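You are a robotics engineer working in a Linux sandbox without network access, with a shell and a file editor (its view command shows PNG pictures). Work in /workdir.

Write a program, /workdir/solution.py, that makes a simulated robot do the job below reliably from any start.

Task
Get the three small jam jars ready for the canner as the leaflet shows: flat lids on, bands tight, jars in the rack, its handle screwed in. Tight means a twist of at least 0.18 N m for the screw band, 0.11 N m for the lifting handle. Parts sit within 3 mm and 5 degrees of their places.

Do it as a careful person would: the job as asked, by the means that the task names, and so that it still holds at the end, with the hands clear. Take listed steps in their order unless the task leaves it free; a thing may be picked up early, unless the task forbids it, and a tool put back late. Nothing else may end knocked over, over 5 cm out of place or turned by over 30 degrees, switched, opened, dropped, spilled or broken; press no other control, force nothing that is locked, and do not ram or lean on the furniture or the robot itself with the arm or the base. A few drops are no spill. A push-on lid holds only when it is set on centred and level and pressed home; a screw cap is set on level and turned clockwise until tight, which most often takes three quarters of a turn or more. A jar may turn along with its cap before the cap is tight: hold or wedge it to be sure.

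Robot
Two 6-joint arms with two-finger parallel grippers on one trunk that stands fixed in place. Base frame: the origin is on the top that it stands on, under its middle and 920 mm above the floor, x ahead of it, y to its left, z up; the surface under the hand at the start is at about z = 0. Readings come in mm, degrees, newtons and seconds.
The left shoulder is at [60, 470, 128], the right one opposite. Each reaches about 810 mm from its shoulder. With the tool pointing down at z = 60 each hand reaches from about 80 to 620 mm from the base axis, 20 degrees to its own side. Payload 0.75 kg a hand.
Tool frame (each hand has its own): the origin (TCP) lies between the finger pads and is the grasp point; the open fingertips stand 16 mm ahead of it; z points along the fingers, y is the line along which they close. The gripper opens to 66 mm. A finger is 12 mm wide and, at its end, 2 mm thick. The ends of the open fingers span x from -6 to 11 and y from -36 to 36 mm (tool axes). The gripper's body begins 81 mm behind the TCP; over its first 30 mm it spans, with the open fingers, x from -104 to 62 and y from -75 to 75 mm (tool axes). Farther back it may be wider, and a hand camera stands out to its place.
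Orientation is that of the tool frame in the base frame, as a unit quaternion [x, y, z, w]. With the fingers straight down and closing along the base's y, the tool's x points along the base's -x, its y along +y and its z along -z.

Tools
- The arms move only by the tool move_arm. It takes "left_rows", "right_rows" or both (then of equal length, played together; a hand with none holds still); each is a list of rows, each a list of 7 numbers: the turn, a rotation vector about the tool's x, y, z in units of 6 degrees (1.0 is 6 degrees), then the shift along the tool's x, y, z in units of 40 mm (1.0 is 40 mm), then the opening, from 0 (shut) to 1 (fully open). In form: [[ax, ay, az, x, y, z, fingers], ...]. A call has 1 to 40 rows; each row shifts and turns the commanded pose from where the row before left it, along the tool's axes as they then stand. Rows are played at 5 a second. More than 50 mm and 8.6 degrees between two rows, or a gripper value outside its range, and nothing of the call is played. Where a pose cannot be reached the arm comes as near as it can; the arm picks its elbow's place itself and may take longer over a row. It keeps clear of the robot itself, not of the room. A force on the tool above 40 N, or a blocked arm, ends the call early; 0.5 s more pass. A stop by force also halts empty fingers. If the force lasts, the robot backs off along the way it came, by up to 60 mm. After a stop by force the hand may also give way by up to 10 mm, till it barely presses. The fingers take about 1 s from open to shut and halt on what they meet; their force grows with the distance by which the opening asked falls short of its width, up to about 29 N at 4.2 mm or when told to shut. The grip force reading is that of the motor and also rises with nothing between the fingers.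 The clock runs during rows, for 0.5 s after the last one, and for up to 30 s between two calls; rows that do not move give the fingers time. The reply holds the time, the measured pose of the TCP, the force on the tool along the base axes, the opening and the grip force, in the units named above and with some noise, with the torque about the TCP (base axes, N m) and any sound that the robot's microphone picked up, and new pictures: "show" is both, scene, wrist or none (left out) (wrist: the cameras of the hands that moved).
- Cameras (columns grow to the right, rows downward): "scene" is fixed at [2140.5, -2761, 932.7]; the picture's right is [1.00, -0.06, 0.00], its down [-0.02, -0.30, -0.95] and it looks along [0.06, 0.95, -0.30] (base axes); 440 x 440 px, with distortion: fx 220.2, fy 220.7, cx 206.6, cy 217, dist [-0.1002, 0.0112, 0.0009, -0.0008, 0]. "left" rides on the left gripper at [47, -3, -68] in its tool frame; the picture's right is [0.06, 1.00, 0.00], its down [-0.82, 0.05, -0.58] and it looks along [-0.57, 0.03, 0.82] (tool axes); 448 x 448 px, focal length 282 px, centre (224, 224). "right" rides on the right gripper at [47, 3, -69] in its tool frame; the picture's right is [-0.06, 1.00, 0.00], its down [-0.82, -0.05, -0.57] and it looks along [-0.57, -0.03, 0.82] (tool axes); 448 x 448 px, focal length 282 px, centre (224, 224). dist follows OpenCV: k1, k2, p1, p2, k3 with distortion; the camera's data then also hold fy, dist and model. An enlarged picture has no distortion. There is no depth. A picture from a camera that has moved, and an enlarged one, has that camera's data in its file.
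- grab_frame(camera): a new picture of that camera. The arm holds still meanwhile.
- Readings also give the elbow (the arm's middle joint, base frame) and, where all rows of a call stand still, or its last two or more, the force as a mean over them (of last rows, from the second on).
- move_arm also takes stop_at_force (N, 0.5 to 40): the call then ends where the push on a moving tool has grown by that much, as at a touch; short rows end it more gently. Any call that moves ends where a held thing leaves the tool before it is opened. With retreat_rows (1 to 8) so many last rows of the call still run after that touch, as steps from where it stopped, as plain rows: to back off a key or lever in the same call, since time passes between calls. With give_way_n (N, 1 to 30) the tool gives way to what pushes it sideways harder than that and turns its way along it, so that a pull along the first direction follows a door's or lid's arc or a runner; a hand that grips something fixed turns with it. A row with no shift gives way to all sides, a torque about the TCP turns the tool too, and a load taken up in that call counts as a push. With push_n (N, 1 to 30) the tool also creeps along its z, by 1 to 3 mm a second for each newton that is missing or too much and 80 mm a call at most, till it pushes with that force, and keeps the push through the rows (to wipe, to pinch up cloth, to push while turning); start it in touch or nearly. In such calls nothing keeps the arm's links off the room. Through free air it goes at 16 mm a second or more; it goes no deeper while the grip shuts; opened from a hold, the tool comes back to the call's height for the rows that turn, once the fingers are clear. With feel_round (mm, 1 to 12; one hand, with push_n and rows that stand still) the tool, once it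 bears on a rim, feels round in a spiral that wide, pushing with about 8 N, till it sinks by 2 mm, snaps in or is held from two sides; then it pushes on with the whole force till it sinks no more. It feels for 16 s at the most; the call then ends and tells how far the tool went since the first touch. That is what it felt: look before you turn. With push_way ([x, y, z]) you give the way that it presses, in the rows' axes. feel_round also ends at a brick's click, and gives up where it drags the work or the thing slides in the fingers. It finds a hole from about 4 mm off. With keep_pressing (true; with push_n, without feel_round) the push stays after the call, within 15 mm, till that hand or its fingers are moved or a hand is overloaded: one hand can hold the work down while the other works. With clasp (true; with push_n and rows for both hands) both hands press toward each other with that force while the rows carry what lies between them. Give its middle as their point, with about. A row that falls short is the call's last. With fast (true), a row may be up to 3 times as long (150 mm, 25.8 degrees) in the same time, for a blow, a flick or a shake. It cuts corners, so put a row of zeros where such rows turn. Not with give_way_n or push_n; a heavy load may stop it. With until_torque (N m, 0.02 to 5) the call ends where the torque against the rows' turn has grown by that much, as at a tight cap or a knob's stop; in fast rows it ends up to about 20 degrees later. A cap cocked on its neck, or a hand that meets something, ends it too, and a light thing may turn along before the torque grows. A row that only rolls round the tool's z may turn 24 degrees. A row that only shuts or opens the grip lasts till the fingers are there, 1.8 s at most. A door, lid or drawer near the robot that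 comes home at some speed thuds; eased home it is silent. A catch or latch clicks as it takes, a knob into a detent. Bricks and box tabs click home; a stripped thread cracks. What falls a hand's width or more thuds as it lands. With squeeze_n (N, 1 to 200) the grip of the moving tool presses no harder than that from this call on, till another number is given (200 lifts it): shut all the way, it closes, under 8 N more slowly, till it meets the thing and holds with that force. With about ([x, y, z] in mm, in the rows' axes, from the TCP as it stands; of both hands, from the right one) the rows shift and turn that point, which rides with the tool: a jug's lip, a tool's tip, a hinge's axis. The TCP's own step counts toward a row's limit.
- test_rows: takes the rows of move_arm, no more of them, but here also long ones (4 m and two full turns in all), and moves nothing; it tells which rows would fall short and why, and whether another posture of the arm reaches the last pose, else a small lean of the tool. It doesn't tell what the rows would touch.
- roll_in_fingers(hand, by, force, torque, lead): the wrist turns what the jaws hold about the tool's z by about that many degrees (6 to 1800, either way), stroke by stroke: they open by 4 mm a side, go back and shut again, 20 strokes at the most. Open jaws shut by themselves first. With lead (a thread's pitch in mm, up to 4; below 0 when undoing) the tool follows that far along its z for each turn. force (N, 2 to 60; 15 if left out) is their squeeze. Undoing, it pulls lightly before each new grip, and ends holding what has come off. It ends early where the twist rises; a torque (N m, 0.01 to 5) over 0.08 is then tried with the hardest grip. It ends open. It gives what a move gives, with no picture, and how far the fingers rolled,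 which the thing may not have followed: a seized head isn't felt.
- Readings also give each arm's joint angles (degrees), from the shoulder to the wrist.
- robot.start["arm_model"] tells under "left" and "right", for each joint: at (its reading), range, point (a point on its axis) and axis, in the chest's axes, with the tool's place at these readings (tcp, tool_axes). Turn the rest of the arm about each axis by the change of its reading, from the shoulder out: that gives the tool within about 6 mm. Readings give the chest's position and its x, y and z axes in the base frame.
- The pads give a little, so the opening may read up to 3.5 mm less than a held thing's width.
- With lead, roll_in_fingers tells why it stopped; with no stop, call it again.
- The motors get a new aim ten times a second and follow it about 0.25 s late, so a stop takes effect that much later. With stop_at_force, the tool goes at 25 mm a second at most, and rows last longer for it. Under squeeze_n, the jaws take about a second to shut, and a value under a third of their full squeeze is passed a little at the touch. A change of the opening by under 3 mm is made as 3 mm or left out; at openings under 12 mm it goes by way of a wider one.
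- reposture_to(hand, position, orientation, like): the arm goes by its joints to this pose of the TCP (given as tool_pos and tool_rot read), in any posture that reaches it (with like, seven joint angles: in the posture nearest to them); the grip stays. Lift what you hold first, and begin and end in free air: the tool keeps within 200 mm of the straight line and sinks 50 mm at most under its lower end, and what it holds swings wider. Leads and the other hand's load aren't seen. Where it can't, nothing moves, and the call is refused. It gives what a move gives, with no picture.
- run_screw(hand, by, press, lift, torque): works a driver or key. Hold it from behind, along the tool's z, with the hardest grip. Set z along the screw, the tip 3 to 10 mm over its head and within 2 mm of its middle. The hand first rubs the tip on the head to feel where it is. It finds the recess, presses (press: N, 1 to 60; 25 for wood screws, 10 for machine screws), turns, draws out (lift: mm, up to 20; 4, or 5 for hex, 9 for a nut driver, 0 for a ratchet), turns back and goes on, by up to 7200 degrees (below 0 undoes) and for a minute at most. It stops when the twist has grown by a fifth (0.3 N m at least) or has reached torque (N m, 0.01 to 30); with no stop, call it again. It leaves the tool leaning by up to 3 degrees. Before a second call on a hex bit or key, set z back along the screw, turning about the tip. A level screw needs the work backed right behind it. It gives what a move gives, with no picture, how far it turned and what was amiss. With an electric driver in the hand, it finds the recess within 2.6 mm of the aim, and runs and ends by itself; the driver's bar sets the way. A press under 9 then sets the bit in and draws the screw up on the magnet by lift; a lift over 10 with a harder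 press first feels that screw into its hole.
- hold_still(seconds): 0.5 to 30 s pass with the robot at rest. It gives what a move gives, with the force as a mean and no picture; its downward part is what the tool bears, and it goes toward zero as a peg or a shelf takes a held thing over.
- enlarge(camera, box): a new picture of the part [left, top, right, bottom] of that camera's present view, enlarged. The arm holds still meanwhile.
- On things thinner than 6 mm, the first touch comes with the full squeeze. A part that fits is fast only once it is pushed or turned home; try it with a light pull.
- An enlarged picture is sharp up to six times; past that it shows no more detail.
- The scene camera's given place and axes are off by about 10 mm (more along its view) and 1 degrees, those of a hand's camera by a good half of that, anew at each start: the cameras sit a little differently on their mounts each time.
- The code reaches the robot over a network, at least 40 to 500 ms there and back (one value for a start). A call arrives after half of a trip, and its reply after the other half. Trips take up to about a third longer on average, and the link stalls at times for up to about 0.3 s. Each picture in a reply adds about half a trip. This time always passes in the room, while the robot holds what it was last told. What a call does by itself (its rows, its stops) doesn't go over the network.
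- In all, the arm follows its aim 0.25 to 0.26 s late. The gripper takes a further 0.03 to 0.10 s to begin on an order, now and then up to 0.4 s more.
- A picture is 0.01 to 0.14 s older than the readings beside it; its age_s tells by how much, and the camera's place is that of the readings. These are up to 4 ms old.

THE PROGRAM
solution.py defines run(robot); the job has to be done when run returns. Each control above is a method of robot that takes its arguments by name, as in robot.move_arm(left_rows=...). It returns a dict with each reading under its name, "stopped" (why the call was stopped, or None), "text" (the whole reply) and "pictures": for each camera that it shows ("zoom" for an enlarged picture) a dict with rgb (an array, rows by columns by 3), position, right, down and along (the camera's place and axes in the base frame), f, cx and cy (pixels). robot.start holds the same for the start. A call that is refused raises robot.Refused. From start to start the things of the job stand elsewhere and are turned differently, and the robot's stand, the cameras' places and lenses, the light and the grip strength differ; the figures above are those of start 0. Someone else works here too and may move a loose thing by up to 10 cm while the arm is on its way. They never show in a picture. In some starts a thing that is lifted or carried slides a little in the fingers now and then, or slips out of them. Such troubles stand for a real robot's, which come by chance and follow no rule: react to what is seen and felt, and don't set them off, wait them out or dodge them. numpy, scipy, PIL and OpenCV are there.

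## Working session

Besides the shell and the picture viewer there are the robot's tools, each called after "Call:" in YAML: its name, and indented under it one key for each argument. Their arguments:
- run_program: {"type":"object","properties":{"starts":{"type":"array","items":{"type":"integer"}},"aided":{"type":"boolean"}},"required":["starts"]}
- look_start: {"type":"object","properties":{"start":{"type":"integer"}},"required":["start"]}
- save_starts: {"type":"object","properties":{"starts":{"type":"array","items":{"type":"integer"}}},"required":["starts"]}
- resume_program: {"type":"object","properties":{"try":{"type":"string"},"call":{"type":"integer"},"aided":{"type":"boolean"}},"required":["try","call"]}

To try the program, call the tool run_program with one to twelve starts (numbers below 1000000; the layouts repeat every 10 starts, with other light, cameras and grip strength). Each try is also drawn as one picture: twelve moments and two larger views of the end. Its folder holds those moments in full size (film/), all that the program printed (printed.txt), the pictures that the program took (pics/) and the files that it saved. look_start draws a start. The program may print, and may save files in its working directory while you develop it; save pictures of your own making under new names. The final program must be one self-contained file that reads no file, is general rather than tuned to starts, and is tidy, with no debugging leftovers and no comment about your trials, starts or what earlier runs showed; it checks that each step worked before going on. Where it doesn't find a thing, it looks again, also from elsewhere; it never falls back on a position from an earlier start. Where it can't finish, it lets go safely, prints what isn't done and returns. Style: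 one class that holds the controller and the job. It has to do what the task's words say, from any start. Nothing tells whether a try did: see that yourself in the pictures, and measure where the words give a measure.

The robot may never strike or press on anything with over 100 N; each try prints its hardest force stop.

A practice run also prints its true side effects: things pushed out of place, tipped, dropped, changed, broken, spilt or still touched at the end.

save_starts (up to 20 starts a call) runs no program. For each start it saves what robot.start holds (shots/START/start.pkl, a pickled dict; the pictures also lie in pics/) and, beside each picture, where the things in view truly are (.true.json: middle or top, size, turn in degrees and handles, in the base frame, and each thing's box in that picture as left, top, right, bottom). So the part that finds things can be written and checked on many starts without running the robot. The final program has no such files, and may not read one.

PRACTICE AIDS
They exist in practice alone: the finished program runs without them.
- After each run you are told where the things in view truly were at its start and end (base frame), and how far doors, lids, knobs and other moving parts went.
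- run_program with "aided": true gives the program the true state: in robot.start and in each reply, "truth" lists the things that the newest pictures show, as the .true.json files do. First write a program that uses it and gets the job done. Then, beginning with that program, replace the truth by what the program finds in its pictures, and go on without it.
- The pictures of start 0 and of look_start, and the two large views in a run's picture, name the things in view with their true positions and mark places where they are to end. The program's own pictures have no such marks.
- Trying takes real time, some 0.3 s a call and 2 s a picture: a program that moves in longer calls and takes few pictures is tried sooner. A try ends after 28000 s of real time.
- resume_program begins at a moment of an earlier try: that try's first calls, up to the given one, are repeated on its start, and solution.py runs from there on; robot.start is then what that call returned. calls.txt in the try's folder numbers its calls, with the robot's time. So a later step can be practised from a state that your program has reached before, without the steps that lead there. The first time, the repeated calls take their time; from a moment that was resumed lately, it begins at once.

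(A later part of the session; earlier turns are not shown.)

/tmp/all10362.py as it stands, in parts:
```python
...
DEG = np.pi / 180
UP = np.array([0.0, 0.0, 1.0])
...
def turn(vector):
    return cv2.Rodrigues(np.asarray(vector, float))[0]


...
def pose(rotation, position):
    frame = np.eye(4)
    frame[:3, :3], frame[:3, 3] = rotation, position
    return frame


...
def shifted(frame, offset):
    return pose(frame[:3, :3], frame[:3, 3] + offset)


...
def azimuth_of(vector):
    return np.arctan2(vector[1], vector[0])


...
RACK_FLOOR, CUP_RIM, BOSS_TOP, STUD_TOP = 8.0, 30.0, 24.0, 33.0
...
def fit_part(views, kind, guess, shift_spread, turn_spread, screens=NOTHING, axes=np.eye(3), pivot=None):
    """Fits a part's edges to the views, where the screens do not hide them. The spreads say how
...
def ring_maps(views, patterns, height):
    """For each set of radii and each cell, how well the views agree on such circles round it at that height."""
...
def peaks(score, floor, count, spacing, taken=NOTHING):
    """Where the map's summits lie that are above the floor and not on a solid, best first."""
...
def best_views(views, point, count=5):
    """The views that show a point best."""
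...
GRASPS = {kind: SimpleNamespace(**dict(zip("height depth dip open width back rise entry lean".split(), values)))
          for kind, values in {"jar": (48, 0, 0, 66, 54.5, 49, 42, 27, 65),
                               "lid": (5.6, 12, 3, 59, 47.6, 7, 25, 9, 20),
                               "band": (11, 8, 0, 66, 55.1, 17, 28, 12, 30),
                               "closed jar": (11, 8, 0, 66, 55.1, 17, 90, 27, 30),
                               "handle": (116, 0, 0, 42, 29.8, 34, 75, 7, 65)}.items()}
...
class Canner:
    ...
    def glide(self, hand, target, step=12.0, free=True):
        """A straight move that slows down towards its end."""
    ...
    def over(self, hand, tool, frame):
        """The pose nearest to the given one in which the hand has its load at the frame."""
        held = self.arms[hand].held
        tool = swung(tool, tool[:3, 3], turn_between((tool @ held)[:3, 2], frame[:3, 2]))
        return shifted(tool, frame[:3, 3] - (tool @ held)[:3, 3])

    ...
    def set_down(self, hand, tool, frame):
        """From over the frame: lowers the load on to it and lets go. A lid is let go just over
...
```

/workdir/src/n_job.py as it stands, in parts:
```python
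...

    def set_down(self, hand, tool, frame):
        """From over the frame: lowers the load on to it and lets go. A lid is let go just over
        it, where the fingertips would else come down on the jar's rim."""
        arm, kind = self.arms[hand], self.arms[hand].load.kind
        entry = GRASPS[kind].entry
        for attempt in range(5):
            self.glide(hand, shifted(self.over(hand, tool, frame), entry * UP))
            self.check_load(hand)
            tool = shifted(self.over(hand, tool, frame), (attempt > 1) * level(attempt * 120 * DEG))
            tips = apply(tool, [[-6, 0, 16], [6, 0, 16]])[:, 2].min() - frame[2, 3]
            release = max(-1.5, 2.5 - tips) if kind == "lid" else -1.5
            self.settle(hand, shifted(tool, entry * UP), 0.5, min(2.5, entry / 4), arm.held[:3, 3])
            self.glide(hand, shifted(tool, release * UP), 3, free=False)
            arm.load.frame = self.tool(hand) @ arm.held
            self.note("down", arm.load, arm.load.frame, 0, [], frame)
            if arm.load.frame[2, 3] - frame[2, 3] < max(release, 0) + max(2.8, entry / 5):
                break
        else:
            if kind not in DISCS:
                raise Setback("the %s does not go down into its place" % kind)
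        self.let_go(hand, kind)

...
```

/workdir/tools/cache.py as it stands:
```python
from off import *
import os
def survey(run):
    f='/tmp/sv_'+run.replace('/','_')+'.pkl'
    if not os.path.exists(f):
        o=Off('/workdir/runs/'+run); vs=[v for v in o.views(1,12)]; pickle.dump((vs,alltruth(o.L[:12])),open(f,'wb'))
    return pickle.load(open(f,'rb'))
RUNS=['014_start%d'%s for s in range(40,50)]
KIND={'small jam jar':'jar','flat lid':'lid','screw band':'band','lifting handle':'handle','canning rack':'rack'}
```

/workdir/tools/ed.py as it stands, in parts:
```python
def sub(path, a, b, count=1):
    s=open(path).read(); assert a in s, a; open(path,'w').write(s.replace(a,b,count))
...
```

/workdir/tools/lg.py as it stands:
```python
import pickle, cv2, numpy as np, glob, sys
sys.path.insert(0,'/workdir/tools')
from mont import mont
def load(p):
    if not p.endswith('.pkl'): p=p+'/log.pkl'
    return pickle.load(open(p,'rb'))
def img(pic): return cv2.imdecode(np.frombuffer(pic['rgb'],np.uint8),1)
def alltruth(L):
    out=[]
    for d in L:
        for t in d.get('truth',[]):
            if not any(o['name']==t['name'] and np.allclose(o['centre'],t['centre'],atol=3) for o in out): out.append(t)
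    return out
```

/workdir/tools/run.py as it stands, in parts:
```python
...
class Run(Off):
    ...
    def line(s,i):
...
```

```bash
cd /workdir && cp -r src old/src_ctx8a && cd tools && cat ed.py run.py sh.py && cat ../ex/dev.py ../ex/full.py ../ex/z2.py
```

```text
def sub(path, a, b, count=1):
    s=open(path).read(); assert a in s, a; open(path,'w').write(s.replace(a,b,count))
def between(path, a, b, new):
    s=open(path).read(); i=s.index(a); j=s.index(b,i) if b else len(s); open(path,'w').write(s[:i]+new+s[j:])
A,B,C,D,E,F,M,N=['/workdir/src/'+f+'.py' for f in 'a_geo b_kin c_cal d_room e_fit f_find m_ctl n_job'.split()]
from off import *
KIND={'small jam jar':'jar','flat lid':'lid','screw band':'band','lifting handle':'handle','canning rack':'rack'}
HC={'closed jar':7.5,'jar':38,'lid':2.2,'band':7.5,'handle':64.5,'rack':16.6}
class Run(Off):
    def __init__(s,name):
        s.path=glob.glob('/workdir/runs/'+name+'*')[0] if not os.path.exists('/workdir/runs/'+name) else '/workdir/runs/'+name
        Off.__init__(s,s.path); s.N=pickle.load(open(s.path+'/notes.pkl','rb')); s.G=np.eye(4)
        st=[n for n in s.N if n['what']=='stock']
        A=[];B=[]
        if st and any('truth' in d for d in s.L):
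            T=alltruth(s.L[:st[0]['n']+1])
            for k,F,_ in st[0]['parts']:
                if k in('lid','rack','handle','band') and tilt_of(F)<5*DEG:
                    p=apply(F,HC[k]*UP); t=min(T,key=lambda t:np.linalg.norm(t['centre']-p)+1e3*(KIND.get(t['name'])!=k))
                    if np.linalg.norm(t['centre']-p)<20: A.append(p[:2]); B.append(t['centre'][:2])
            A,B=np.array(A),np.array(B); a,b=A-A.mean(0),B-B.mean(0); th=np.arctan2((a[:,0]*b[:,1]-a[:,1]*b[:,0]).sum(),(a*b).sum()); R=turn(th*UP)
            s.G=pose(R,np.r_[B.mean(0),0]-R@np.r_[A.mean(0),0])
    def truth(s,n,kind,F):
        p=apply(s.G@F,HC[kind]*UP)
        for d in s.L[n:max(n-4,0):-1]:
            c=[t for t in d.get('truth',[]) if KIND.get(t['name'])==kind.replace('closed jar','band')]
            if c:
                t=min(c,key=lambda t:np.linalg.norm(t['centre']-p)); return t,p-t['centre']
        return None,None
    def vs(s,note): return [s.view(n,h) for n,h in note['views']]
    def line(s,i):
        n=s.N[i]; k=n['kind']; F=n['frame']; t=''
        if F is not None and k and n['what'] not in('stroke',):
            tr,d=s.truth(n['n'],k,F); t='%s t%.1f'%(F[:3,3].round(1),tilt_of(F)/DEG)
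            if tr is not None and n['what']!='down': t+=' err%s/t%s'%(d.round(1),tr['tilt'])
            ref=n['extra'] if n['what'] in('load','down') else n['guess']
            t+=' d%s'%(F[:3,3]-ref[:3,3]).round(1)
        elif n['what']=='stroke':
            d=s.L[n['n']]; h=[h for h in HANDS if h+'_rows' in d['args']][0]; t='%s F%s M%s'%(F[:3,3].round(1),np.round(d[h+'_ft_force']),d[h+'_moment'][2])
        elif n['what']=='setback': t=n['extra'].strip().split('\n')[-1]
        return ' '.join(('%d[%d] %s %s %.2f %s'%(i,n['n'],n['what'],k or '',n['score'],t)).split())
from run import *
ims=[]
for a in sys.argv[1:]:
    if '_' in a: r=Run(a); continue
    n=r.N[int(a)]
    for v in r.vs(n):
        im=bgr(v); F=n['frame'] if n['frame'] is not None else n['guess']
        if F is not None: dots(im,v,outline(n['kind'],F,v.camera[:3,3])[0][::2])
        cv2.putText(im,'%s %s %.2f'%(a,n['what'],n['score']),(3,14),0,.5,(0,255,255)); ims.append(im)
mont(ims,'../v/a.png',min(4,len(ims)),448 if len(ims)<9 else 360)


# ======== dev harness
import pickle, time
np.set_printoptions(precision=2,suppress=True,linewidth=170)
class Logged:
    def __init__(s,robot):
        s.r=robot; s.start=robot.start; s.Refused=robot.Refused; s.log=[]; s.owner=None; s.tag=None; s.truth=[]
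        s.rec('start',{},robot.start)
    def rec(s,name,args,r):
        d={k:v for k,v in r.items() if k!='pictures'}
        d['pics']={k:{a:(b if a!='rgb' else cv2.imencode('.png',np.ascontiguousarray(b[...,::-1]))[1].tobytes()) for a,b in v.items()} for k,v in r.get('pictures',{}).items() if k!='scene'}
        d.update(call=name,args=args,n=len(s.log),tag=s.tag)
        if s.owner is not None and hasattr(s.owner,'arms'):
            d['before']={h:a.command.copy() for h,a in s.owner.arms.items() if hasattr(a,'command')}; d['errors']={h:a.errors.copy() for h,a in s.owner.arms.items()}
        if r.get('truth'): s.truth=r['truth']
        s.log.append(d)
    def __getattr__(s,name):
        def f(**a):
            r=getattr(s.r,name)(**a); s.rec(name,a,r)

            return r
        return f
    def save(s): pickle.dump(s.log,open('log.pkl','wb'))
    def things(s,name):
        out=[]
        for d in s.log:
            ts=[t for t in d.get('truth',[]) if t['name']==name]
            out=ts+[o for o in out if all(np.linalg.norm(np.subtract(o['centre'],t['centre']))>25 for t in ts)]
        return out
def harness(robot,body,cls=None):
    R=Logged(robot); c=(cls or Canner)(R); R.owner=c
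    try: body(c,R)
    finally: R.save()
def resume(robot,path,n,body):
    L=pickle.load(open('/workdir/runs/'+path+'/log.pkl','rb')); st=dict(L[0])
    st['pictures']={k:dict(p,rgb=cv2.imdecode(np.frombuffer(p['rgb'],np.uint8),1)[...,::-1]) for k,p in L[0]['pics'].items()}
    now=robot.start; R=Logged(robot); R.log=L[:n+1]; R.start=st; c=Canner(R); R.owner=c
    c.reply=now if 'left_tool_pos' in now else [d for d in R.log if 'left_tool_pos' in d][-1]
    for h,a in c.arms.items():
        a.errors=L[n+1]['errors'][h]; a.command=L[n+1]['before'][h]; c.read(h)
        rows=[d['args'][h+'_rows'] for d in R.log if h+'_rows' in d['args']]; a.opening=rows[-1][-1][-1]
    try: body(c,R)
    finally: R.save()
class Dropper(Logged):
    """opens the fingers in the middle of a carry: s.drop = rows with a load still to go"""
    drop=None
    def move_arm(s,**a):
        c=s.owner; hit=False
        for h in HANDS:
            rows=a.get(h+'_rows')
            if rows and s.drop is not None and c.arms[h].load is not None and c.arms[h].opening==0 and np.abs(np.array(rows)[:,:6]).sum()>0.05:
                if s.drop<len(rows):
                    k=s.drop; w=min(1,(GRASPS[c.arms[h].load.kind].width+9)/66); rows=[list(r) for r in rows[:k+3]]
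                    for r in rows[k:]: r[6]=w
                    rows+=[[0]*6+[w]]*2
                    a={h+'_rows':rows}; s.drop=None; hit=c.arms[h].load.kind; hand=h; break
                s.drop-=len(rows)
        r=s.r.move_arm(**a); s.rec('move_arm',a,r)
        if hit:
            r=dict(r,stopped='injected: the held thing left the tool'); print('drop',hit,len(s.log)-1,r[hand+'_tool_pos'])
        return r


class Dev(Canner):
    notes=[]; nrec=0
    def view_of(s,h,p):
        v=Canner.view_of(s,h,p); v.n=len(s.robot.log)-1; return v
    def note(s,what,part,frame,score,views,extra=None):
        R=s.robot
        if what=='setback':
            import traceback; extra=traceback.format_exc(); s.nrec+=1
            print('  at call',len(R.log)-1,*[l.split()[-1] for l in extra.split('\n') if l.startswith('  File')][2:])
        s.notes.append(dict(what=what,n=len(R.log)-1,kind=part and part.kind,guess=part and part.frame,frame=frame,score=score,views=[(v.n,v.hand) for v in views],extra=extra,
            screens=s.screens(part) if part else None,parts=[(p.kind,p.frame,p.place) for p in s.parts],boards=s.boards,stands=s.stands,tight=[p.tight for p in s.parts]))
        if s.nrec>MAXREC: raise SystemExit
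MAXREC=3
def run(robot):
    R=Logged(robot); c=Dev(R); R.owner=c
    try: c.work()
    except SystemExit: pass
    finally: R.save(); pickle.dump(c.notes,open('notes.pkl','wb'))
# full job with injected drops
class Drops(Dev):
    def take_load(s,hand,part,origin):
        Dev.take_load(s,hand,part,origin); k=part.kind
        if k in s.plan:
            s.plan[k]-=1
            if s.plan[k]<0: del s.plan[k]; s.robot.drop=int(s.rng.integers(3,{'lid':19,'band':25,'handle':30,'jar':30,'closed jar':22}[k]))
    def let_go(s,h,k): s.robot.drop=None; Dev.let_go(s,h,k)
    def recover(s): s.robot.drop=None; Dev.recover(s)
    def hand_over(s,p,seat): print('hand over',p.kind,middle_of(p).round(),round(tilt_of(p.frame)/DEG),len(s.robot.log)); return Dev.hand_over(s,p,seat)
    def shunt(s,p,seat): print('shunt',p.kind,middle_of(p).round(),round(tilt_of(p.frame)/DEG),len(s.robot.log)); return Dev.shunt(s,p,seat)
MAXREC=8
def run(robot):
    R=Dropper(robot); c=Drops(R); R.owner=c
    c.rng=rng=np.random.default_rng(int(abs(R.start['left_tool_pos'][0]*10+R.start['right_tool_pos'][1]*1000)))
    c.plan={k:int(rng.integers(3 if k!='handle' else 1)) for k,p in (('jar',.4),('lid',1),('band',1),('closed jar',.4),('handle',.6)) if rng.random()<p}
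    try: c.work()
    except SystemExit: pass
    finally: R.save(); pickle.dump(c.notes,open('notes.pkl','wb'))
```

```bash
cd /workdir && cat src/f_find.py
```

```text
# ---------------------------------------------------------------- finding parts

CELL = 1.5
GRID = WORK_AREA[0] - 30, tuple(int(count) for count in (np.ptp(WORK_AREA, axis=0) + 60) / CELL)


def colours(view):
    """How jam-coloured, how red and how smooth each pixel is, from 0 to 1."""
    red, green, blue = cv2.split(cv2.GaussianBlur(np.log(view.rgb.astype(np.float32) + 6), (0, 0), 1))
    purple, warm = (tone - np.median(tone[view.free > 0]) for tone in (red + blue - 2 * green, red - green))
    grey = view.tones.mean(2)
    grain = np.abs(cv2.GaussianBlur(grey, (0, 0), 0.8) - cv2.GaussianBlur(grey, (0, 0), 2.5))
    grain = cv2.medianBlur(np.clip(grain * 2000, 0, 255).astype(np.uint8), 9).astype(np.float32)
    bright = red - np.median(red[view.free > 0])
    return np.clip(cv2.merge([purple / 0.25 - 0.3, np.minimum(warm / 0.3 - 1, bright / 0.3 + 1.5),
                              1 - grain / float(np.percentile(grain[view.free > 0], 70) + 1)]), 0, 1)


def sight_weight(view, height):
    """How well a view shows each cell of a level plane."""
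    (corner, size), eye = GRID, view.camera[:3, 3]
    x, y = (np.float32(corner[k] - eye[k]) + CELL * np.arange(size[k], dtype=np.float32) for k in (0, 1))
    drop = float(max(eye[2] - height, 1))
    steepness = drop ** 2 / (drop ** 2 + x ** 2 + y[:, None] ** 2)
    return steepness ** 2 * from_above(view, view.free, height, *GRID, CELL)


def colour_map(views, channel, height, power):
    """For each cell, how well the views agree on one of the colours there at that height."""
    total, seen = 0.0, 0.1 ** power
    for view in views:
        if not hasattr(view, "colours"):
            view.colours = colours(view)
        weight = sight_weight(view, height) ** (power / 2)
        total = total + weight * from_above(view, view.colours[..., channel], height, *GRID, CELL)
        seen = seen + weight
    return total / seen


def ring_maps(views, patterns, height):
    """For each set of radii and each cell, how well the views agree on such circles round it at that height."""
    across, seen = np.zeros((2, *GRID[1][::-1]), np.float32), 0.0
    for view in views:
        weight = sight_weight(view, height)
        flat = cv2.GaussianBlur(from_above(view, view.tones, height, *GRID, CELL), (0, 0), 0.7)
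        dx, dy = (cv2.Sobel(flat, -1, *order) / 8 for order in ((1, 0), (0, 1)))
        xx, yy, xy = (cv2.transform(a * b, np.ones((1, 3))) for a, b in ((dx, dx), (dy, dy), (dx, dy)))
        across += np.array([xx - yy, 2 * xy]) * cv2.erode(weight, np.ones((5, 5))) / (xx + yy + 0.02 ** 2)
        seen = seen + weight
    maps = []
    for radii in patterns:
        span = int(max(radii) / CELL) + 3
        y, x = CELL * np.mgrid[-span:span + 1, -span:span + 1]
        rings = [np.exp(-0.5 * ((np.hypot(x, y) - radius) / 1.1) ** 2) for radius in radii]
        rings = sum(ring / ring.sum() for ring in rings) / len(rings)
        total = sum(cv2.filter2D(field, -1, rings * wave(2 * np.arctan2(y, x)))
                    for field, wave in zip(across, (np.cos, np.sin)))
        maps.append(total / (cv2.filter2D(seen, -1, rings) + 0.15))
    return np.array(maps)


def cell_of(point):
    return tuple(int(round(value)) for value in (np.asarray(point[:2]) - GRID[0]) / CELL)


def peaks(score, floor, count, spacing, taken=NOTHING):
    """Where the map's summits lie that are above the floor and not on a solid, best first."""
    score, found = score.copy(), []
    for solid in taken:
        cv2.circle(score, cell_of(solid), int((solid[6] + 18) / CELL), 0, -1)
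    while score.max() > floor and len(found) < count:
        row, column = np.unravel_index(score.argmax(), score.shape)
        found.append(np.r_[GRID[0] + CELL * np.array([column, row]), 0])
        cv2.circle(score, cell_of(found[-1]), int(spacing / CELL), 0, -1)
    return found


def best_views(views, point, count=5):
    """The views that show a point best."""
    def worth(view):
        sight = point - view.camera[:3, 3]
        spots = project(view, point + 20 * np.array([level(angle) for angle in np.arange(6) * np.pi / 3]))
        free = cv2.remap(view.free, spots[None].astype(np.float32), None, cv2.INTER_NEAREST).mean()
        return free * (sight @ view.camera[:3, 2] > 0) * -sight[2] / (sight @ sight)
    return sorted(views, key=worth, reverse=True)[:count]


def find_boards(views, taken):
    """The two boards, as smooth patches of their size on the speckled top: frames and half sizes."""
    smooth, boards = colour_map(views, 2, BOARD_TOP / 2, 4).astype(np.float32), []
    for solid in taken:
        cv2.circle(smooth, cell_of(solid), int(solid[6] / CELL), 0, -1)
    y, x = CELL * np.mgrid[-110:111, -110:111]

    def match(half, angle):
        inward = -np.max(np.abs(np.dstack([x, y, 0 * x]) @ turn(angle * UP))[..., :2] - half, 2)
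        rim = np.tanh(inward / 2 - 2) * np.exp(-np.abs(inward - 4) / 12)
        fit = cv2.filter2D(smooth, -1, (rim / rim.clip(0).sum()).astype(np.float32), borderType=cv2.BORDER_CONSTANT)
        return fit.max(), pose(turn(angle * UP), peaks(fit, -1, 1, 0)[0]), half

    for half in BOARDS:
        rough = max(np.arange(0, 180, 3) * DEG, key=lambda angle: match(half, angle)[0])
        boards.append(max((match(half, rough + step * DEG) for step in range(-2, 3)), key=lambda fit: fit[0])[1:])
        cv2.circle(smooth, cell_of(boards[-1][0][:3, 3]), int(max(half) / CELL), 0, -1)
    return boards


def lying(kind, middle, azimuth):
    """The frame of a part on its side, with the middle of its axis at that point."""
    rotation = turn(azimuth * UP) @ turn([0, np.pi / 2, 0])
    return pose(rotation, middle - rotation[:, 2] * HEIGHT[kind] / 2)


def find_rack(views, taken, yaw):
    """The rack's frame, turned as near to the given yaw as its three cups allow, and its score."""
    fits = []
    for spot in peaks(ring_maps(views, [(84.7,)], 7.6)[0], 0.05, 3, 60, taken):
        near = best_views(views, spot, 4)
        fits += [fit_part(near, "rack", pose(turn((yaw + step * DEG) * UP), spot), [2, 2, 0.5], [0, 0, 0.12])
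                 for step in (-45, -15, 15, 45)]
    return max(fits, key=lambda fit: fit[1], default=(None, 0))


def summits(maps, heights, floor, count, spacing, taken):
    """The peaks of maps for several heights, each at the height where it is strongest."""
    return [spot + heights[np.argmax(maps[(slice(None), *cell_of(spot)[::-1])])] * UP
            for spot in peaks(maps.max(0), floor, count, spacing, taken)]


def guesses(views, kind, boards, taken):
    """Frames in which a loose part of this kind may be, a list for each likely spot."""
    def about(middle, axes):
        return [aimed(kind, pose(np.eye(3), middle - SHAPES[kind].middle * UP), axis) for axis in axes]

    def patches(colour, heights, blur):
        return np.array([cv2.GaussianBlur(colour_map(views, colour, height, 1), (0, 0), blur) for height in heights])

    if kind == "handle":
        heights = (16, 40, 70, 100, 122, 140)
        return [about(spot, [UP] if spot[2] > 110 else cone(85, 18) + cone(45, 12) * int(spot[2] > 50))
                for spot in summits(patches(1, heights, 5), heights, 0.15, 4, 40, taken)]
    if kind == "jar":
        heights = JAM_LEVEL + np.array([1, 6, 11])
        mouths = np.array([ring_maps(views, [(21.4, 24.5)], height)[0] for height in heights])
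        mouths = summits(mouths, heights, 0.25, 8, 40, taken)
        return [[pose(np.eye(3), mouth - JAM_LEVEL * UP) for mouth in mouths if np.hypot(*(mouth - spot)[:2]) < 30]
                + [lying(kind, spot + (ground_height(boards, spot) + 28) * UP, angle * DEG) for angle in range(0, 360, 30)]
                for spot in peaks(patches(0, [30], 9)[0], 0.3, 5, 55, taken)]
    patterns, top = ([(9.4, 24.6), (19.5, 24.6)], 1) if kind == "lid" else ([(19.9, 28), (27.4,)], 5)
    heights = (3, 8, 13, 18, 23, 28, 33, 87, 96)
    maps = np.array([ring_maps(views, patterns, height).max(0) for height in heights])
    return [about(spot - top * UP, [UP, -UP]) for spot in summits(maps, heights, 0.2, 16, 25, taken)]


def find_loose(views, kind, boards, taken):
    """All that looks like a loose part of this kind, as (frame, score, kind)."""
    found = []
    for frames in guesses(views, kind, boards, taken):
        near = best_views(views, apply(frames[0], SHAPES[kind].middle * UP))
        frame, score = best_of(fit_part(near, kind, frame, [3, 3, 3], [0.13, 0.13, 0], axes=frame[:3, :3])
                               for frame in frames)
        if np.all((WORK_AREA[0] + 12 < frame[:2, 3]) & (frame[:2, 3] < WORK_AREA[1] - 10)):
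            found.append((frame, score, kind))
    return found
```

```bash
cd /workdir/tools && cat > /tmp/q1.py <<'E'
from run import *
for name,call in (('028_start95',575),('028_start97',381)):
    r=Run(name)
    for i,n in enumerate(r.N):
        if call-45<n['n']<=call+30: print(name[-2:],r.line(i))
E
OMP_NUM_THREADS=1 PYTHONPATH=.:$PYTHONPATH python3 /tmp/q1.py
```

```text
95 172[533] confirm band 0.75 [ 405.7 -142.4 -0.8] t0.0 err[ 0.3 0.2 -1.3]/t0 d[-0. 0.1 -0.3]
95 173[538] route 0.29
95 174[539] setback 0.00 <run_path>.Setback: injected: the held thing left the tool
95 175[545] route 64.86
95 176[557] stock 0.00
95 177[558] route 153.91
95 178[560] route 77.93
95 179[564] route 77.05
95 180[567] locate rack 0.25 [262.7 -71.8 0.1] t0.1 err[-0. 0.1 -0.3]/t0 d[-0.4 0.5 0.3]
95 181[568] route 78.89
95 182[572] route 78.31
95 183[575] locate rack 0.27 [262.9 -71.6 0.5] t0.0 err[0.1 0.4 0.1]/t0 d[-0.2 0.8 0.7]
95 184[575] setback 0.00 <run_path>.Setback: the rack is not where it was
95 185[581] route 134.26
95 186[593] stock 0.00
95 187[594] route 153.91
95 188[596] route 70.67
95 189[600] route 68.43
95 190[603] locate rack 0.60 [263. -71.6 -0. ] t0.1 err[ 0.3 0.4 -0.4]/t0 d[ 0. -0.1 -0.5]
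95 191[604] route 30.82
97 117[338] confirm lid 0.65 [181.3 171.6 25.1] t0.3 err[-0.1 1. 1.3]/t0 d[-0.2 0.7 0.4]
97 118[344] route 0.68
97 119[345] setback 0.00 <run_path>.Setback: injected: the held thing left the tool
97 120[351] route 23.64
97 121[363] stock 0.00
97 122[364] route 154.08
97 123[366] route 25.03
97 124[370] route 25.19
97 125[373] locate rack 0.24 [153.8 -31.9 0.4] t0.1 err[ 0.1 0.7 -0. ]/t0 d[0.2 0.4 0.3]
97 126[374] route 25.62
97 127[378] route 24.56
97 128[381] locate rack 0.23 [153.6 -32.2 0.5] t0.0 err[-0. 0.4 0.1]/t0 d[0. 0.1 0.4]
97 129[381] setback 0.00 <run_path>.Setback: the rack is not where it was
97 130[387] route 99.32
97 131[399] stock 0.00
97 132[400] route 154.08
97 133[402] route 24.41
97 134[406] route 25.78
97 135[409] locate rack 0.61 [153.6 -32.1 0.6] t0.1 err[-0.1 0.5 0.2]/t0 d[-0. 0.3 0.4]
97 136[410] route 30.06
```

```bash
cd /workdir/tools && cat > /tmp/q2.py <<'E'
from run import *
for name,i in (('028_start95',180),('028_start95',190),('028_start97',125),('028_start97',135)):
    r=Run(name); n=r.N[i]
    print(name,i,azimuth_of(n['frame'][:3,0])/DEG,azimuth_of(n['guess'][:3,0])/DEG,[(k,F[:3,3].round(),p) for k,F,p in n['parts'] if np.linalg.norm(F[:2,3]-n['frame'][:2,3])<100])
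E
OMP_NUM_THREADS=1 PYTHONPATH=.:$PYTHONPATH python3 /tmp/q2.py; OMP_NUM_THREADS=1 python3 sh.py 028_start95 180 190 028_start97 125 135
```

```text
028_start95 180 -17.675423867534164 -15.264329957542014 [('rack', array([263., -72.,  -0.]), None), ('lid', array([ 230., -108.,   82.]), 2), ('jar', array([ 229., -107.,    7.]), 2), ('lid', array([309., -86.,  82.]), 0), ('jar', array([309., -87.,   7.]), 0), ('lid', array([250., -27.,  82.]), 1), ('jar', array([251., -27.,   8.]), 1), ('lid', array([ 240., -114.,   83.]), None), ('lid', array([226., -22.,  84.]), None), ('lid', array([311., -73.,  82.]), None)]
028_start95 190 -0.3509031490835292 -0.30207458486921496 [('rack', array([263., -72.,   0.]), None), ('lid', array([ 240., -114.,   83.]), 2), ('jar', array([ 239., -114.,    8.]), 2), ('lid', array([311., -73.,  82.]), 0), ('jar', array([311., -74.,   8.]), 0), ('lid', array([238., -31.,  83.]), 1), ('jar', array([240., -31.,   9.]), 1), ('lid', array([226., -22.,  84.]), None), ('lid', array([311., -73.,  82.]), None), ('lid', array([ 240., -114.,   83.]), None)]
028_start97 125 -18.569150486519497 -21.652684700860828 [('rack', array([154., -32.,   0.]), None), ('lid', array([198., -50.,  83.]), 0), ('jar', array([199., -51.,   8.]), 0), ('jar', array([121., -59.,   8.]), 2), ('jar', array([146.,  16.,   8.]), 1), ('lid', array([178., -73.,  82.]), None), ('lid', array([99., 52.,  5.]), None), ('jar', array([178.,  16.,   7.]), None)]
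028_start97 135 -59.47414792529398 -59.68088370408835 [('rack', array([154., -32.,   0.]), None), ('lid', array([178., -74.,  83.]), 0), ('jar', array([178., -76.,   8.]), 0), ('jar', array([111., -33.,   8.]), 2), ('jar', array([178.,  10.,   8.]), 1), ('lid', array([178., -74.,  83.]), None), ('lid', array([176.,  11.,  80.]), None)]
```

View /workdir/v/a.png

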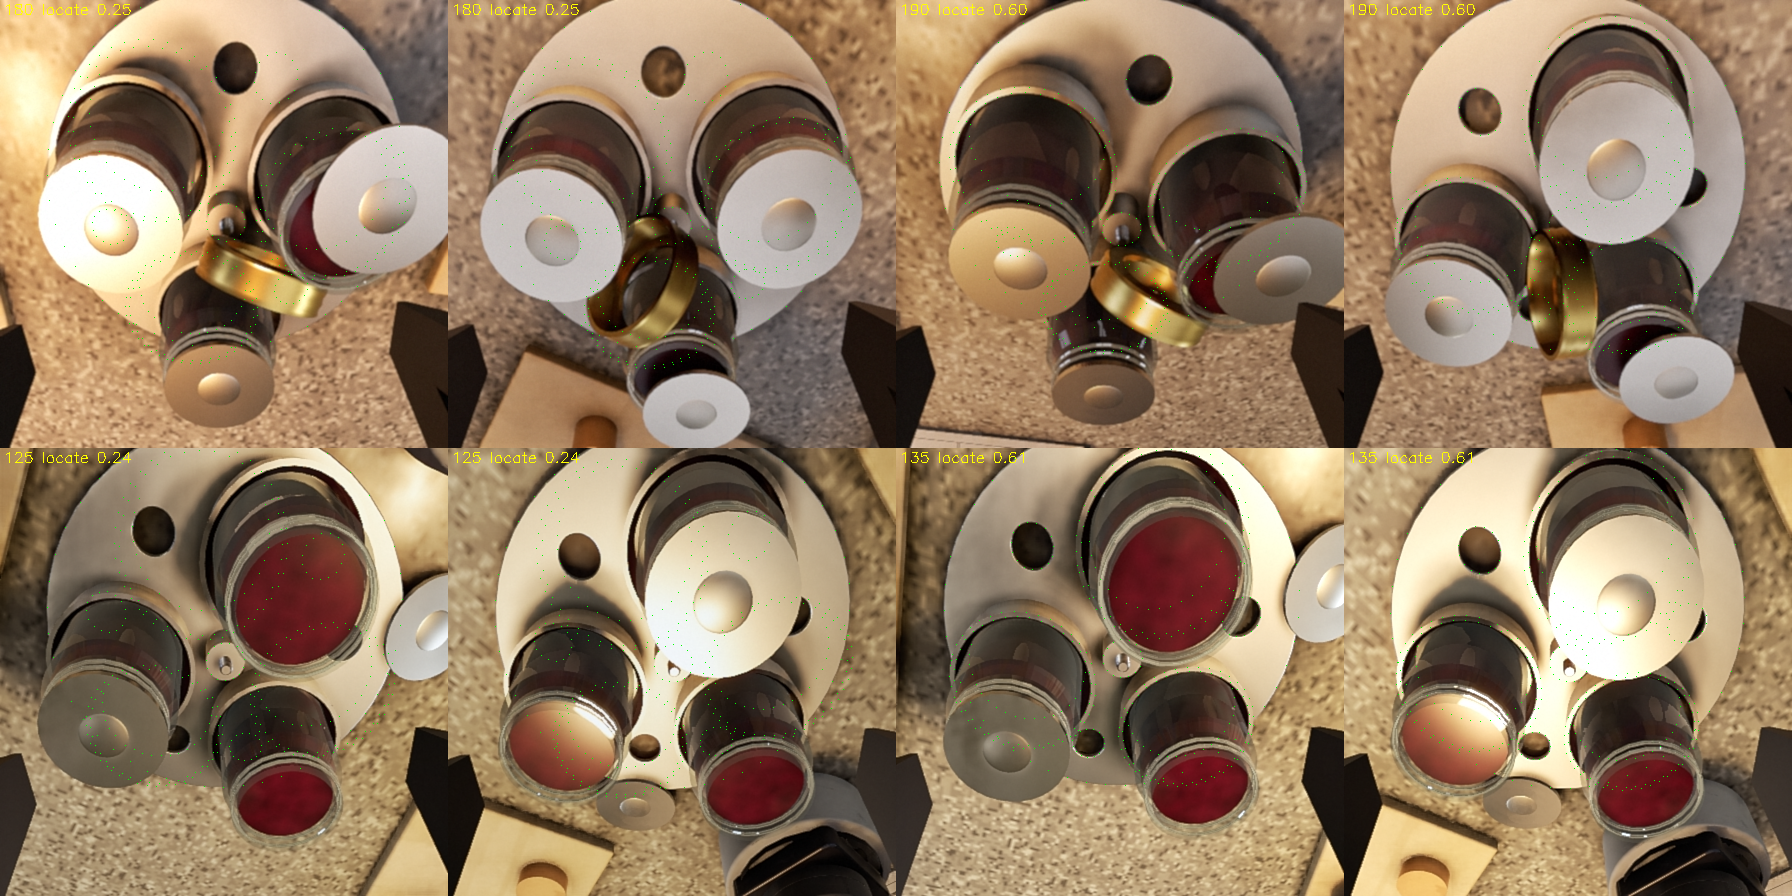

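```bash
cd /workdir/tools && cat off.py st.py && cat > /tmp/q3.py <<'E'
from run import *
import time
def fr(views,taken,yaw,steps,sp,count=4):
    fits=[]
    for spot in peaks(ring_maps(views, [(84.7,)], 7.6)[0], 0.05, 3, 60, taken):
        near = best_views(views, spot, count)
        fits += [fit_part(near, "rack", pose(turn((yaw + step * DEG) * UP), spot), [2, 2, 0.5], [0, 0, sp]) for step in steps]
    return max(fits, key=lambda fit: fit[1], default=(None, 0))
for name in sys.argv[1:]:
    r=Run(name)
    for i,n in enumerate(r.N):
        if n['what']!='stock': continue
        nx=[m for m in r.N[i:] if m['what']=='locate' and m['kind']=='rack' and m['score']>0.45]
        if not nx: continue
        y0=azimuth_of(nx[0]['frame'][:3,0]); prev=[m for m in r.N[:i] if m['parts']]
        yp=azimuth_of(prev[-1]['parts'][0][1][:3,0]) if prev else 0
        vs=r.vs(n); out=[]
        for steps,sp in (((-45,-15,15,45),0.12),(range(-60,60,10),0.05)):
            t=time.process_time(); F,s=fr(vs,r.c.body,yp,steps,sp)
            out.append('%5.1f %.2f %.1fs'%(((azimuth_of(F[:3,0])-y0)/DEG+60)%120-60,s,time.process_time()-t))
        print(name,i,sum(p is not None for k,F,p in n['parts']),*out,sep=' | ',flush=True)
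E
(OMP_NUM_THREADS=1 PYTHONPATH=.:$PYTHONPATH python3 /tmp/q3.py 028_start95 028_start90 028_start91 028_start92 > /tmp/o1 2>&1 &  OMP_NUM_THREADS=1 PYTHONPATH=.:$PYTHONPATH python3 /tmp/q3.py 028_start97 028_start93 028_start94 028_start96 > /tmp/o2 2>&1; wait); cat /tmp/o1 /tmp/o2
```

```text
import sys; sys.path.insert(0,'/workdir/tools')
from lg import *
import glob
import os
_src=''.join(open(f).read() for f in sorted(glob.glob('/workdir/src/*.py'))); _f='/tmp/all%d.py'%os.getpid(); open(_f,'w').write(_src); exec(compile(_src,_f,'exec'),globals())
np.set_printoptions(precision=2,suppress=True,linewidth=170)
def pic(p):
    q=dict(p); q['rgb']=img(p)[...,::-1]; return q
class Off:
        s.L=L=load(path); st=dict(L[0]); st['pictures']={k:pic(p) for k,p in L[0]['pics'].items()}
        s.c=Canner(SimpleNamespace(start=st,Refused=Exception))
        e=[d['errors'] for d in L if 'errors' in d]
        if e:
            for h in HANDS: s.c.arms[h].errors=e[-1][h]
    def at(s,n):
        d=[x for x in s.L[:n+1] if 'left_tool_pos' in x][-1]; s.c.reply=d
        for h in HANDS: s.c.read(h)
    def view(s,n,h=None):
        d=s.L[n]; s.at(n)
        if 'zoom' in d['pics']: v=s.c.view_of(d['args']['camera'],pic(d['pics']['zoom']))
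        else:
            h=h or list(d['pics'])[0]; v=s.c.view_of(h,pic(d['pics'][h]))
        v.n=n; return v
    def views(s,a=0,b=10**6):
        return [s.view(d['n'],h) for d in s.L if a<=d['n']<b for h in d['pics']]
def circ(c,axis,r,n=90):
    axis=unit(axis); u=unit(np.cross(axis,[.3,1,.1])); w=np.cross(axis,u); t=np.arange(n)*2*np.pi/n
    return np.asarray(c)+r*(np.cos(t)[:,None]*u+np.sin(t)[:,None]*w)
def dots(im,v,P,col=(0,255,0),s=1):
    for p in project(v,P).reshape(-1,2):
        if np.abs(p).max()<5000: cv2.circle(im,(int(round((p[0]+.5)*s-.5)),int(round((p[1]+.5)*s-.5))),0 if s==1 else 1,col,-1)
def bgr(v,s=1): 
    im=np.ascontiguousarray(v.rgb[...,::-1]); return im if s==1 else cv2.resize(im,None,fx=s,fy=s,interpolation=cv2.INTER_CUBIC)
def show_fit(v,kind,F,s=1,txt=''):
    im=bgr(v,s); dots(im,v,outline(kind,F,v.camera[:3,3])[0],s=s); cv2.putText(im,txt,(3,14),0,.5,(0,255,255)); return im
def tilt(F): return F[:2,2]/DEG
def why(c,hand,part,lean,frame,step=30,lower=0):
    held=holding(part.kind,lean*DEG,lower); room=c.room(c.stack_of(frame,part)); a=c.arms[hand]; local=hand_points(GRASPS[part.kind].open); g=GRASPS[part.kind]
    print('why',hand,part.kind,lean,frame[:3,3],tilt(frame))
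    for spin in azimuth_of(frame[2,:2])+np.arange(0,360,step)*DEG:
        tool=frame@pose(turn(spin*UP),np.zeros(3))@inverse(held); out=[]
        for T in(tool,backed(tool,g.back+25),shifted(tool,g.rise*UP)):
            q=posture_for(a,T)
            if q is None: out.append('reach'); continue
            if np.isinf(strain(a,T)): out.append('lim%s'%(q/DEG).round()); continue
            P=arm_points(a,q,local); P[:len(local),:3]=apply(T,local[:,:3]); gp=gaps_in(room,P); k=gp.argmin()
            out.append('%.1f@%s/%s'%(gp[k],local[k,:3].round() if k<len(local) else 'arm',P[k,:3].round()) if gp[k]<0 else 'ok%.0f'%gp[k])
        print('  %.0f'%(wrap(spin)/DEG),*out)
from run import *
import time
from multiprocessing import Pool
from cache import survey
def job(a):
    out=[]
    if a.startswith('014'):
        vs,T=survey(a); r=Off('../runs/'+a); [prepare(v) for v in vs]; r.at(11); c=r.c; G=np.eye(4); tol=14
    else:
        r=Run(a); n=[n for n in r.N if n['what'] in('survey','stock')][-1]; vs=r.vs(n); c=r.c; G=r.G; tol=7; T=[]
        for d in r.L[n['views'][0][0]:n['views'][-1][0]+1]:
            for t in d.get('truth',[]):
                if t['name'] in KIND: T=[u for u in T if u['name']!=t['name'] or np.linalg.norm(np.subtract(t['centre'],u['centre']))>(12 if t['name']!='lifting handle' else 999)]+[t]
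        c.parts=[new_part(k,F) for k,F,p in n['parts'] if k=='rack' or p is not None]; c.rack=c.parts[0]; c.boards=n['boards']; c.stands=n['stands']
        for p in c.parts[1:]: p.place=0
    t0=time.time(); c.note=lambda *x: setattr(c,'found',x[-1]); D=c.take_stock(vs); used=set(); sc=lambda p:([s for s,k,f in c.found if f is p.frame]+[9])[0]
    cen=lambda p: apply(G@p.frame,HC[p.kind]*UP); o='%s %.0fs:'%(a[-2:],time.time()-t0); good=[]
    for t in T:
        k=KIND.get(t['name'])
        if k in(None,'rack'): continue
        m=[p for p in c.parts if p.kind.replace('closed jar','band')==k and np.linalg.norm(cen(p)-t['centre'])<tol+8*(k in('jar','handle'))]
        if m:
            used.add(id(m[0])); good.append(sc(m[0]))
            if abs(tilt_of(m[0].frame)/DEG-t['tilt'])>15: o+=' [%s t%d as t%d]'%(k,t['tilt'],tilt_of(m[0].frame)/DEG)
        else:
            DD=[p for p in D if p.kind==k and c.is_new(p)]; m=[(i,round(float(sc(p)),2)) for i,p in enumerate(DD) if np.linalg.norm(cen(p)-t['centre'])<(15 if k in DISCS else 60)]
            o+=' MISS %s %s t%d doubtful%s'%(k,np.round(t['centre']),t['tilt'],m[:1])
    for p in c.parts[1:]:
        if id(p) not in used and p.place is None: o+=' EXTRA %s %s t%d %.2f'%(p.kind,cen(p).round(),tilt_of(p.frame)/DEG,sc(p))
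    return o+' min %.2f'%min(good+[9])
if __name__=='__main__':
    for o in Pool(2).imap(job,sys.argv[1:],1): print(o,flush=True)
028_start95 | 0 | 0 |  -0.1 0.53 6.9s |  -0.1 0.55 18.1s
028_start95 | 63 | 3 |   0.3 0.40 4.8s |   0.3 0.41 16.7s
028_start95 | 103 | 3 |  -0.1 0.39 6.6s |  -0.1 0.40 18.4s
028_start95 | 176 | 6 | -14.9 0.30 5.8s |  -0.2 0.38 16.8s
028_start95 | 186 | 6 |   0.0 0.41 5.7s |   0.2 0.40 17.5s
028_start95 | 338 | 4 |  -0.3 0.38 6.5s |  -0.2 0.39 17.6s
028_start95 | 364 | 4 |  -0.3 0.39 6.0s |  -0.3 0.40 16.1s
028_start95 | 387 | 4 |   0.3 0.42 4.4s |   0.2 0.43 15.3s
028_start95 | 413 | 4 |  -0.2 0.38 6.4s |  -0.2 0.39 16.0s
028_start90 | 0 | 0 |   0.1 0.54 6.2s |  -0.0 0.55 17.2s
028_start90 | 31 | 1 |  -0.4 0.46 6.1s |  -0.3 0.48 17.2s
028_start90 | 78 | 3 |   0.0 0.43 6.0s |  -0.0 0.44 17.1s
028_start90 | 157 | 6 |  -0.3 0.41 6.1s |  -0.2 0.42 17.2s
028_start90 | 249 | 3 |  -0.5 0.43 5.1s |  -0.4 0.44 14.1s
028_start91 | 0 | 0 |   0.0 0.52 5.7s |   0.0 0.52 15.8s
028_start91 | 76 | 3 |  -0.0 0.35 5.7s |   0.1 0.36 15.0s
028_start91 | 230 | 4 |  -0.2 0.37 5.7s |  -0.2 0.38 13.3s
028_start92 | 0 | 0 |   0.1 0.53 4.8s |   0.0 0.54 14.7s
028_start92 | 98 | 5 |  -0.0 0.42 6.0s |  -0.1 0.44 15.0s
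028_start92 | 234 | 4 |   0.0 0.40 5.7s |   0.1 0.41 15.9s
028_start92 | 322 | 3 |  -0.0 0.38 6.3s |  -0.1 0.40 17.0s
028_start97 | 0 | 0 |   0.1 0.50 6.9s |   0.1 0.51 18.8s
028_start97 | 29 | 1 |   0.1 0.47 5.2s |   0.1 0.49 14.9s
028_start97 | 121 | 4 |  37.8 0.32 5.9s |   0.0 0.41 15.7s
028_start97 | 131 | 4 |  -0.2 0.40 5.2s |  -0.2 0.41 15.2s
028_start97 | 241 | 4 |   0.0 0.41 5.5s |   0.1 0.43 14.1s
028_start97 | 308 | 3 |   0.0 0.40 5.6s |   0.1 0.42 15.0s
028_start97 | 361 | 3 |   0.1 0.41 5.6s |   0.1 0.42 16.2s
028_start97 | 415 | 3 |   0.2 0.41 5.2s |   0.1 0.43 14.6s
028_start97 | 461 | 3 |   0.1 0.40 5.8s |   0.1 0.42 15.8s
028_start93 | 0 | 0 |  -0.1 0.53 5.8s |  -0.0 0.54 16.4s
028_start93 | 51 | 2 |   0.6 0.45 6.5s |   0.5 0.47 17.2s
028_start93 | 97 | 3 |  -0.2 0.39 6.2s |  -0.2 0.41 17.6s
028_start93 | 205 | 6 |   0.1 0.38 6.2s |   0.1 0.40 16.7s
028_start93 | 356 | 3 |   0.2 0.38 6.1s |   0.1 0.39 16.4s
028_start94 | 0 | 0 |   0.2 0.48 5.8s |   0.2 0.50 15.0s
028_start94 | 97 | 5 |  -0.1 0.37 5.5s |  -0.3 0.38 14.3s
028_start94 | 218 | 3 |  -0.0 0.39 6.5s |   0.0 0.40 13.9s
028_start94 | 274 | 4 |  -0.3 0.38 5.4s |  -0.2 0.40 14.3s
028_start96 | 0 | 0 |   0.0 0.57 6.3s |   0.0 0.59 17.4s
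028_start96 | 9 | 0 |   0.1 0.57 4.4s |   0.0 0.58 14.9s
028_start96 | 37 | 0 |   0.1 0.58 5.1s |   0.1 0.59 15.9s
028_start96 | 149 | 5 |   0.1 0.43 6.8s |   0.2 0.44 18.2s
028_start96 | 194 | 6 |   0.0 0.43 5.4s |   0.1 0.45 15.2s
028_start96 | 359 | 3 |   0.2 0.42 5.8s |   0.2 0.44 15.2s
```

```bash
cd /workdir/tools && cat > /tmp/e1.py <<'E'
from ed import *
sub(F,'''[2, 2, 0.5], [0, 0, 0.12])
                 for step in (-45, -15, 15, 45)]''','''[2, 2, 0.5], [0, 0, 0.05])
                 for step in range(-60, 60, 10)]''')
sub(N,'''    def set_down(self, hand, tool, frame):
        """From over the frame: lowers the load on to it and lets go. A lid is let go just over
        it, where the fingertips would else come down on the jar's rim."""
        arm, kind = self.arms[hand], self.arms[hand].load.kind
        entry = GRASPS[kind].entry
        for attempt in range(5):
            self.glide(hand, shifted(self.over(hand, tool, frame), entry * UP))
''','''    def set_down(self, hand, tool, frame):
        """From over the frame: lowers the load on to it and lets go. A lid is let go just over
        it, where the fingertips would else come down on the jar's rim. The handle is looked at
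        from higher up, where the jars do not hide its foot."""
        arm, kind = self.arms[hand], self.arms[hand].load.kind
        entry = GRASPS[kind].entry
        if kind == "handle":
            entry = max(entry, HOLDER_TOP + 5 - frame[2, 3]) if frame[2, 3] < BOSS_TOP else entry
        for attempt in range(5):
            self.glide(hand, shifted(self.over(hand, tool, frame), (entry if kind != "handle" else GRASPS[kind].rise) * UP))
''')
E
grep -n "holder" ../src/*.py; python3 - <<'E'
import sys; sys.path.insert(0,'/workdir/tools')
E
cat > /tmp/q4.py <<'E'
from run import *
r=Run('028_start109')
for i,n in enumerate(r.N):
    if n['kind']=='handle' or n['what']=='setback': print(r.line(i))
E
OMP_NUM_THREADS=1 PYTHONPATH=.:$PYTHONPATH python3 /tmp/q4.py | cut -c1-170
```

```text
../src/d_room.py:19:    "handle holder": [(0, 0, 0, 14.2, 30)],
../src/m_ctl.py:559:        """Notes the posts under the lids and the holder round the handle."""
../src/m_ctl.py:562:                kind = "lid post" if part.kind == "lid" else "handle holder"
13[45] setback 0.00 <run_path>.Setback: injected: the held thing left the tool
22[81] locate handle 0.24 [288.8 -28.7 24.2] t0.4 err[ 46.2 -159.8 13.7]/t0 d[ 4.8 1.4 -1.3]
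138[408] setback 0.00 <run_path>.Setback: injected: the held thing left the tool
147[444] locate handle 0.26 [282. -22. 26.2] t0.1 err[ 38.8 -153.2 15.7]/t0 d[-1.8 8.2 0.1]
168[498] setback 0.00 <run_path>.Setback: injected: the held thing left the tool
177[534] locate handle 0.23 [279.7 -30.5 26.1] t0.2 err[ 36.4 -161.7 15.6]/t0 d[-4.1 -0.2 -0. ]
214[653] setback 0.00 <run_path>.Setback: injected: the held thing left the tool
224[694] locate handle 0.26 [297.7 -20.9 23.2] t8.3 err[ 46.3 -156.5 12. ]/t0 d[13.7 9.2 -2.9]
335[1062] locate handle 0.57 [243.8 130.9 9.4] t0.4 err[-0.2 -0.1 -1.1]/t0 d[-0.3 -0.5 -0.6]
340[1074] confirm handle 0.62 [243.9 130.7 9.5] t0.4 err[-0.1 -0.3 -1. ]/t0 d[ 0.1 -0.2 0. ]
341[1080] setback 0.00 <run_path>.Setback: injected: the held thing left the tool
350[1116] locate handle 0.24 [288.6 -28.8 23.9] t2.4 err[ 42. -161. 13.4]/t0 d[ 4.7 1.4 -2.4]
365[1154] locate handle 0.60 [244. 131.1 9.9] t0.3 err[-0.8 0. -0.6]/t0 d[-0.2 2.4 -0.7]
370[1166] confirm handle 0.63 [244. 131.5 10.2] t0.3 err[-0.8 0.4 -0.3]/t0 d[-0. 0.4 0.4]
372[1177] load handle 0.72 [285.7 -30.2 101.6] t0.1 err[-0.4 -0.5 -0.9]/t0 d[ 0.1 -0.3 -0.8]
374[1182] load handle 0.72 [282.9 -33.9 33.6] t1.4 err[ 1.1 -1.7 -1. ]/t0 d[ 1.7 -2.9 0.3]
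375[1188] down handle 0.00 [284.6 -30.7 32.6] t0.3 d[ 0.9 -0.8 3.9]
376[1193] load handle 0.64 [283.4 -28. 34.4] t0.6 err[ 0.7 -0.7 -1.1]/t2 d[-0.3 1. -0.1]
377[1202] down handle 0.00 [284.2 -31. 32.3] t0.5 d[ 0.4 -1.1 3.6]
378[1207] load handle 0.65 [284.4 -29.8 35.4] t0.1 err[ 0.2 -2.1 -0.1]/t2 d[0.1 0.1 0.2]
379[1210] down handle 0.00 [283.9 -31.8 33. ] t0.5 d[ 0.2 -2. 4.3]
380[1215] load handle 0.74 [283.4 -31.5 36.7] t0.2 err[ 0.4 -1.4 -0.8]/t2 d[-0. 0.1 -0. ]
381[1224] down handle 0.00 [285.5 -30.4 32.6] t0.5 d[ 1.7 -0.5 3.9]
382[1229] load handle 0.62 [281.2 -27.6 35.7] t2.0 err[ 0.3 -0.7 -0.9]/t4 d[-2. 3.4 0.1]
383[1235] down handle 0.00 [284.5 -29.2 32.7] t0.5 d[0.8 0.7 4. ]
384[1235] setback 0.00 <run_path>.Setback: the handle does not go down into its place
386[1245] load handle 0.50 [244.3 131.3 40.8] t3.0 err[-0.8 0. 1.2]/t8 d[-9.9 15.6 2.9]
395[1287] locate handle 0.26 [279.6 -29.2 28.1] t0.2 err[ -5.4 -94.6 69.6]/t89 d[-4.3 0.9 2.1]
410[1325] locate handle 0.36 [361.1 -54. -4.4] t49.0 err[ 35.1 -92.5 14.9]/t89 d[ 77.3 -126.6 0.1]
413[1333] locate handle 0.34 [346.1 -87.2 14. ] t57.2 err[ 27.6 -109.6 25.9]/t89 d[ 62.3 -159.8 18.5]
416[1341] locate handle 0.52 [253.5 125.7 34.6] t90.2 err[ 1.2 5.2 11.4]/t89 d[ 1.5 3.5 15.5]
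419[1349] locate handle 0.60 [251.6 119.9 22. ] t89.6 err[-0.4 -0.4 -0.6]/t89 d[ -1.9 -5.8 -12.6]
420[1349] setback 0.00 <run_path>.Setback: the handle cannot be taken to its place
429[1385] locate handle 0.29 [278.7 -30.8 21.2] t0.2 err[ -6.3 -95.8 62.7]/t89 d[-5.1 -0.7 -5. ]
444[1423] locate handle 0.61 [251.7 120. 22.5] t89.6 err[-0.3 -0.3 -0.1]/t89 d[-1.1 -0.1 -0.4]
445[1423] setback 0.00 <run_path>.Setback: the handle cannot be taken to its place
454[1459] locate handle 0.30 [278.2 -26.4 16.5] t0.1 err[ -7.1 -91.5 58. ]/t89 d[-5.9 3.7 -9.3]
469[1497] locate handle 0.59 [251.6 120. 22.2] t89.7 err[-0.5 -0.3 -0.6]/t89 d[-0.8 -0.3 -0.7]
470[1497] setback 0.00 <run_path>.Setback: the handle cannot be taken to its place
```

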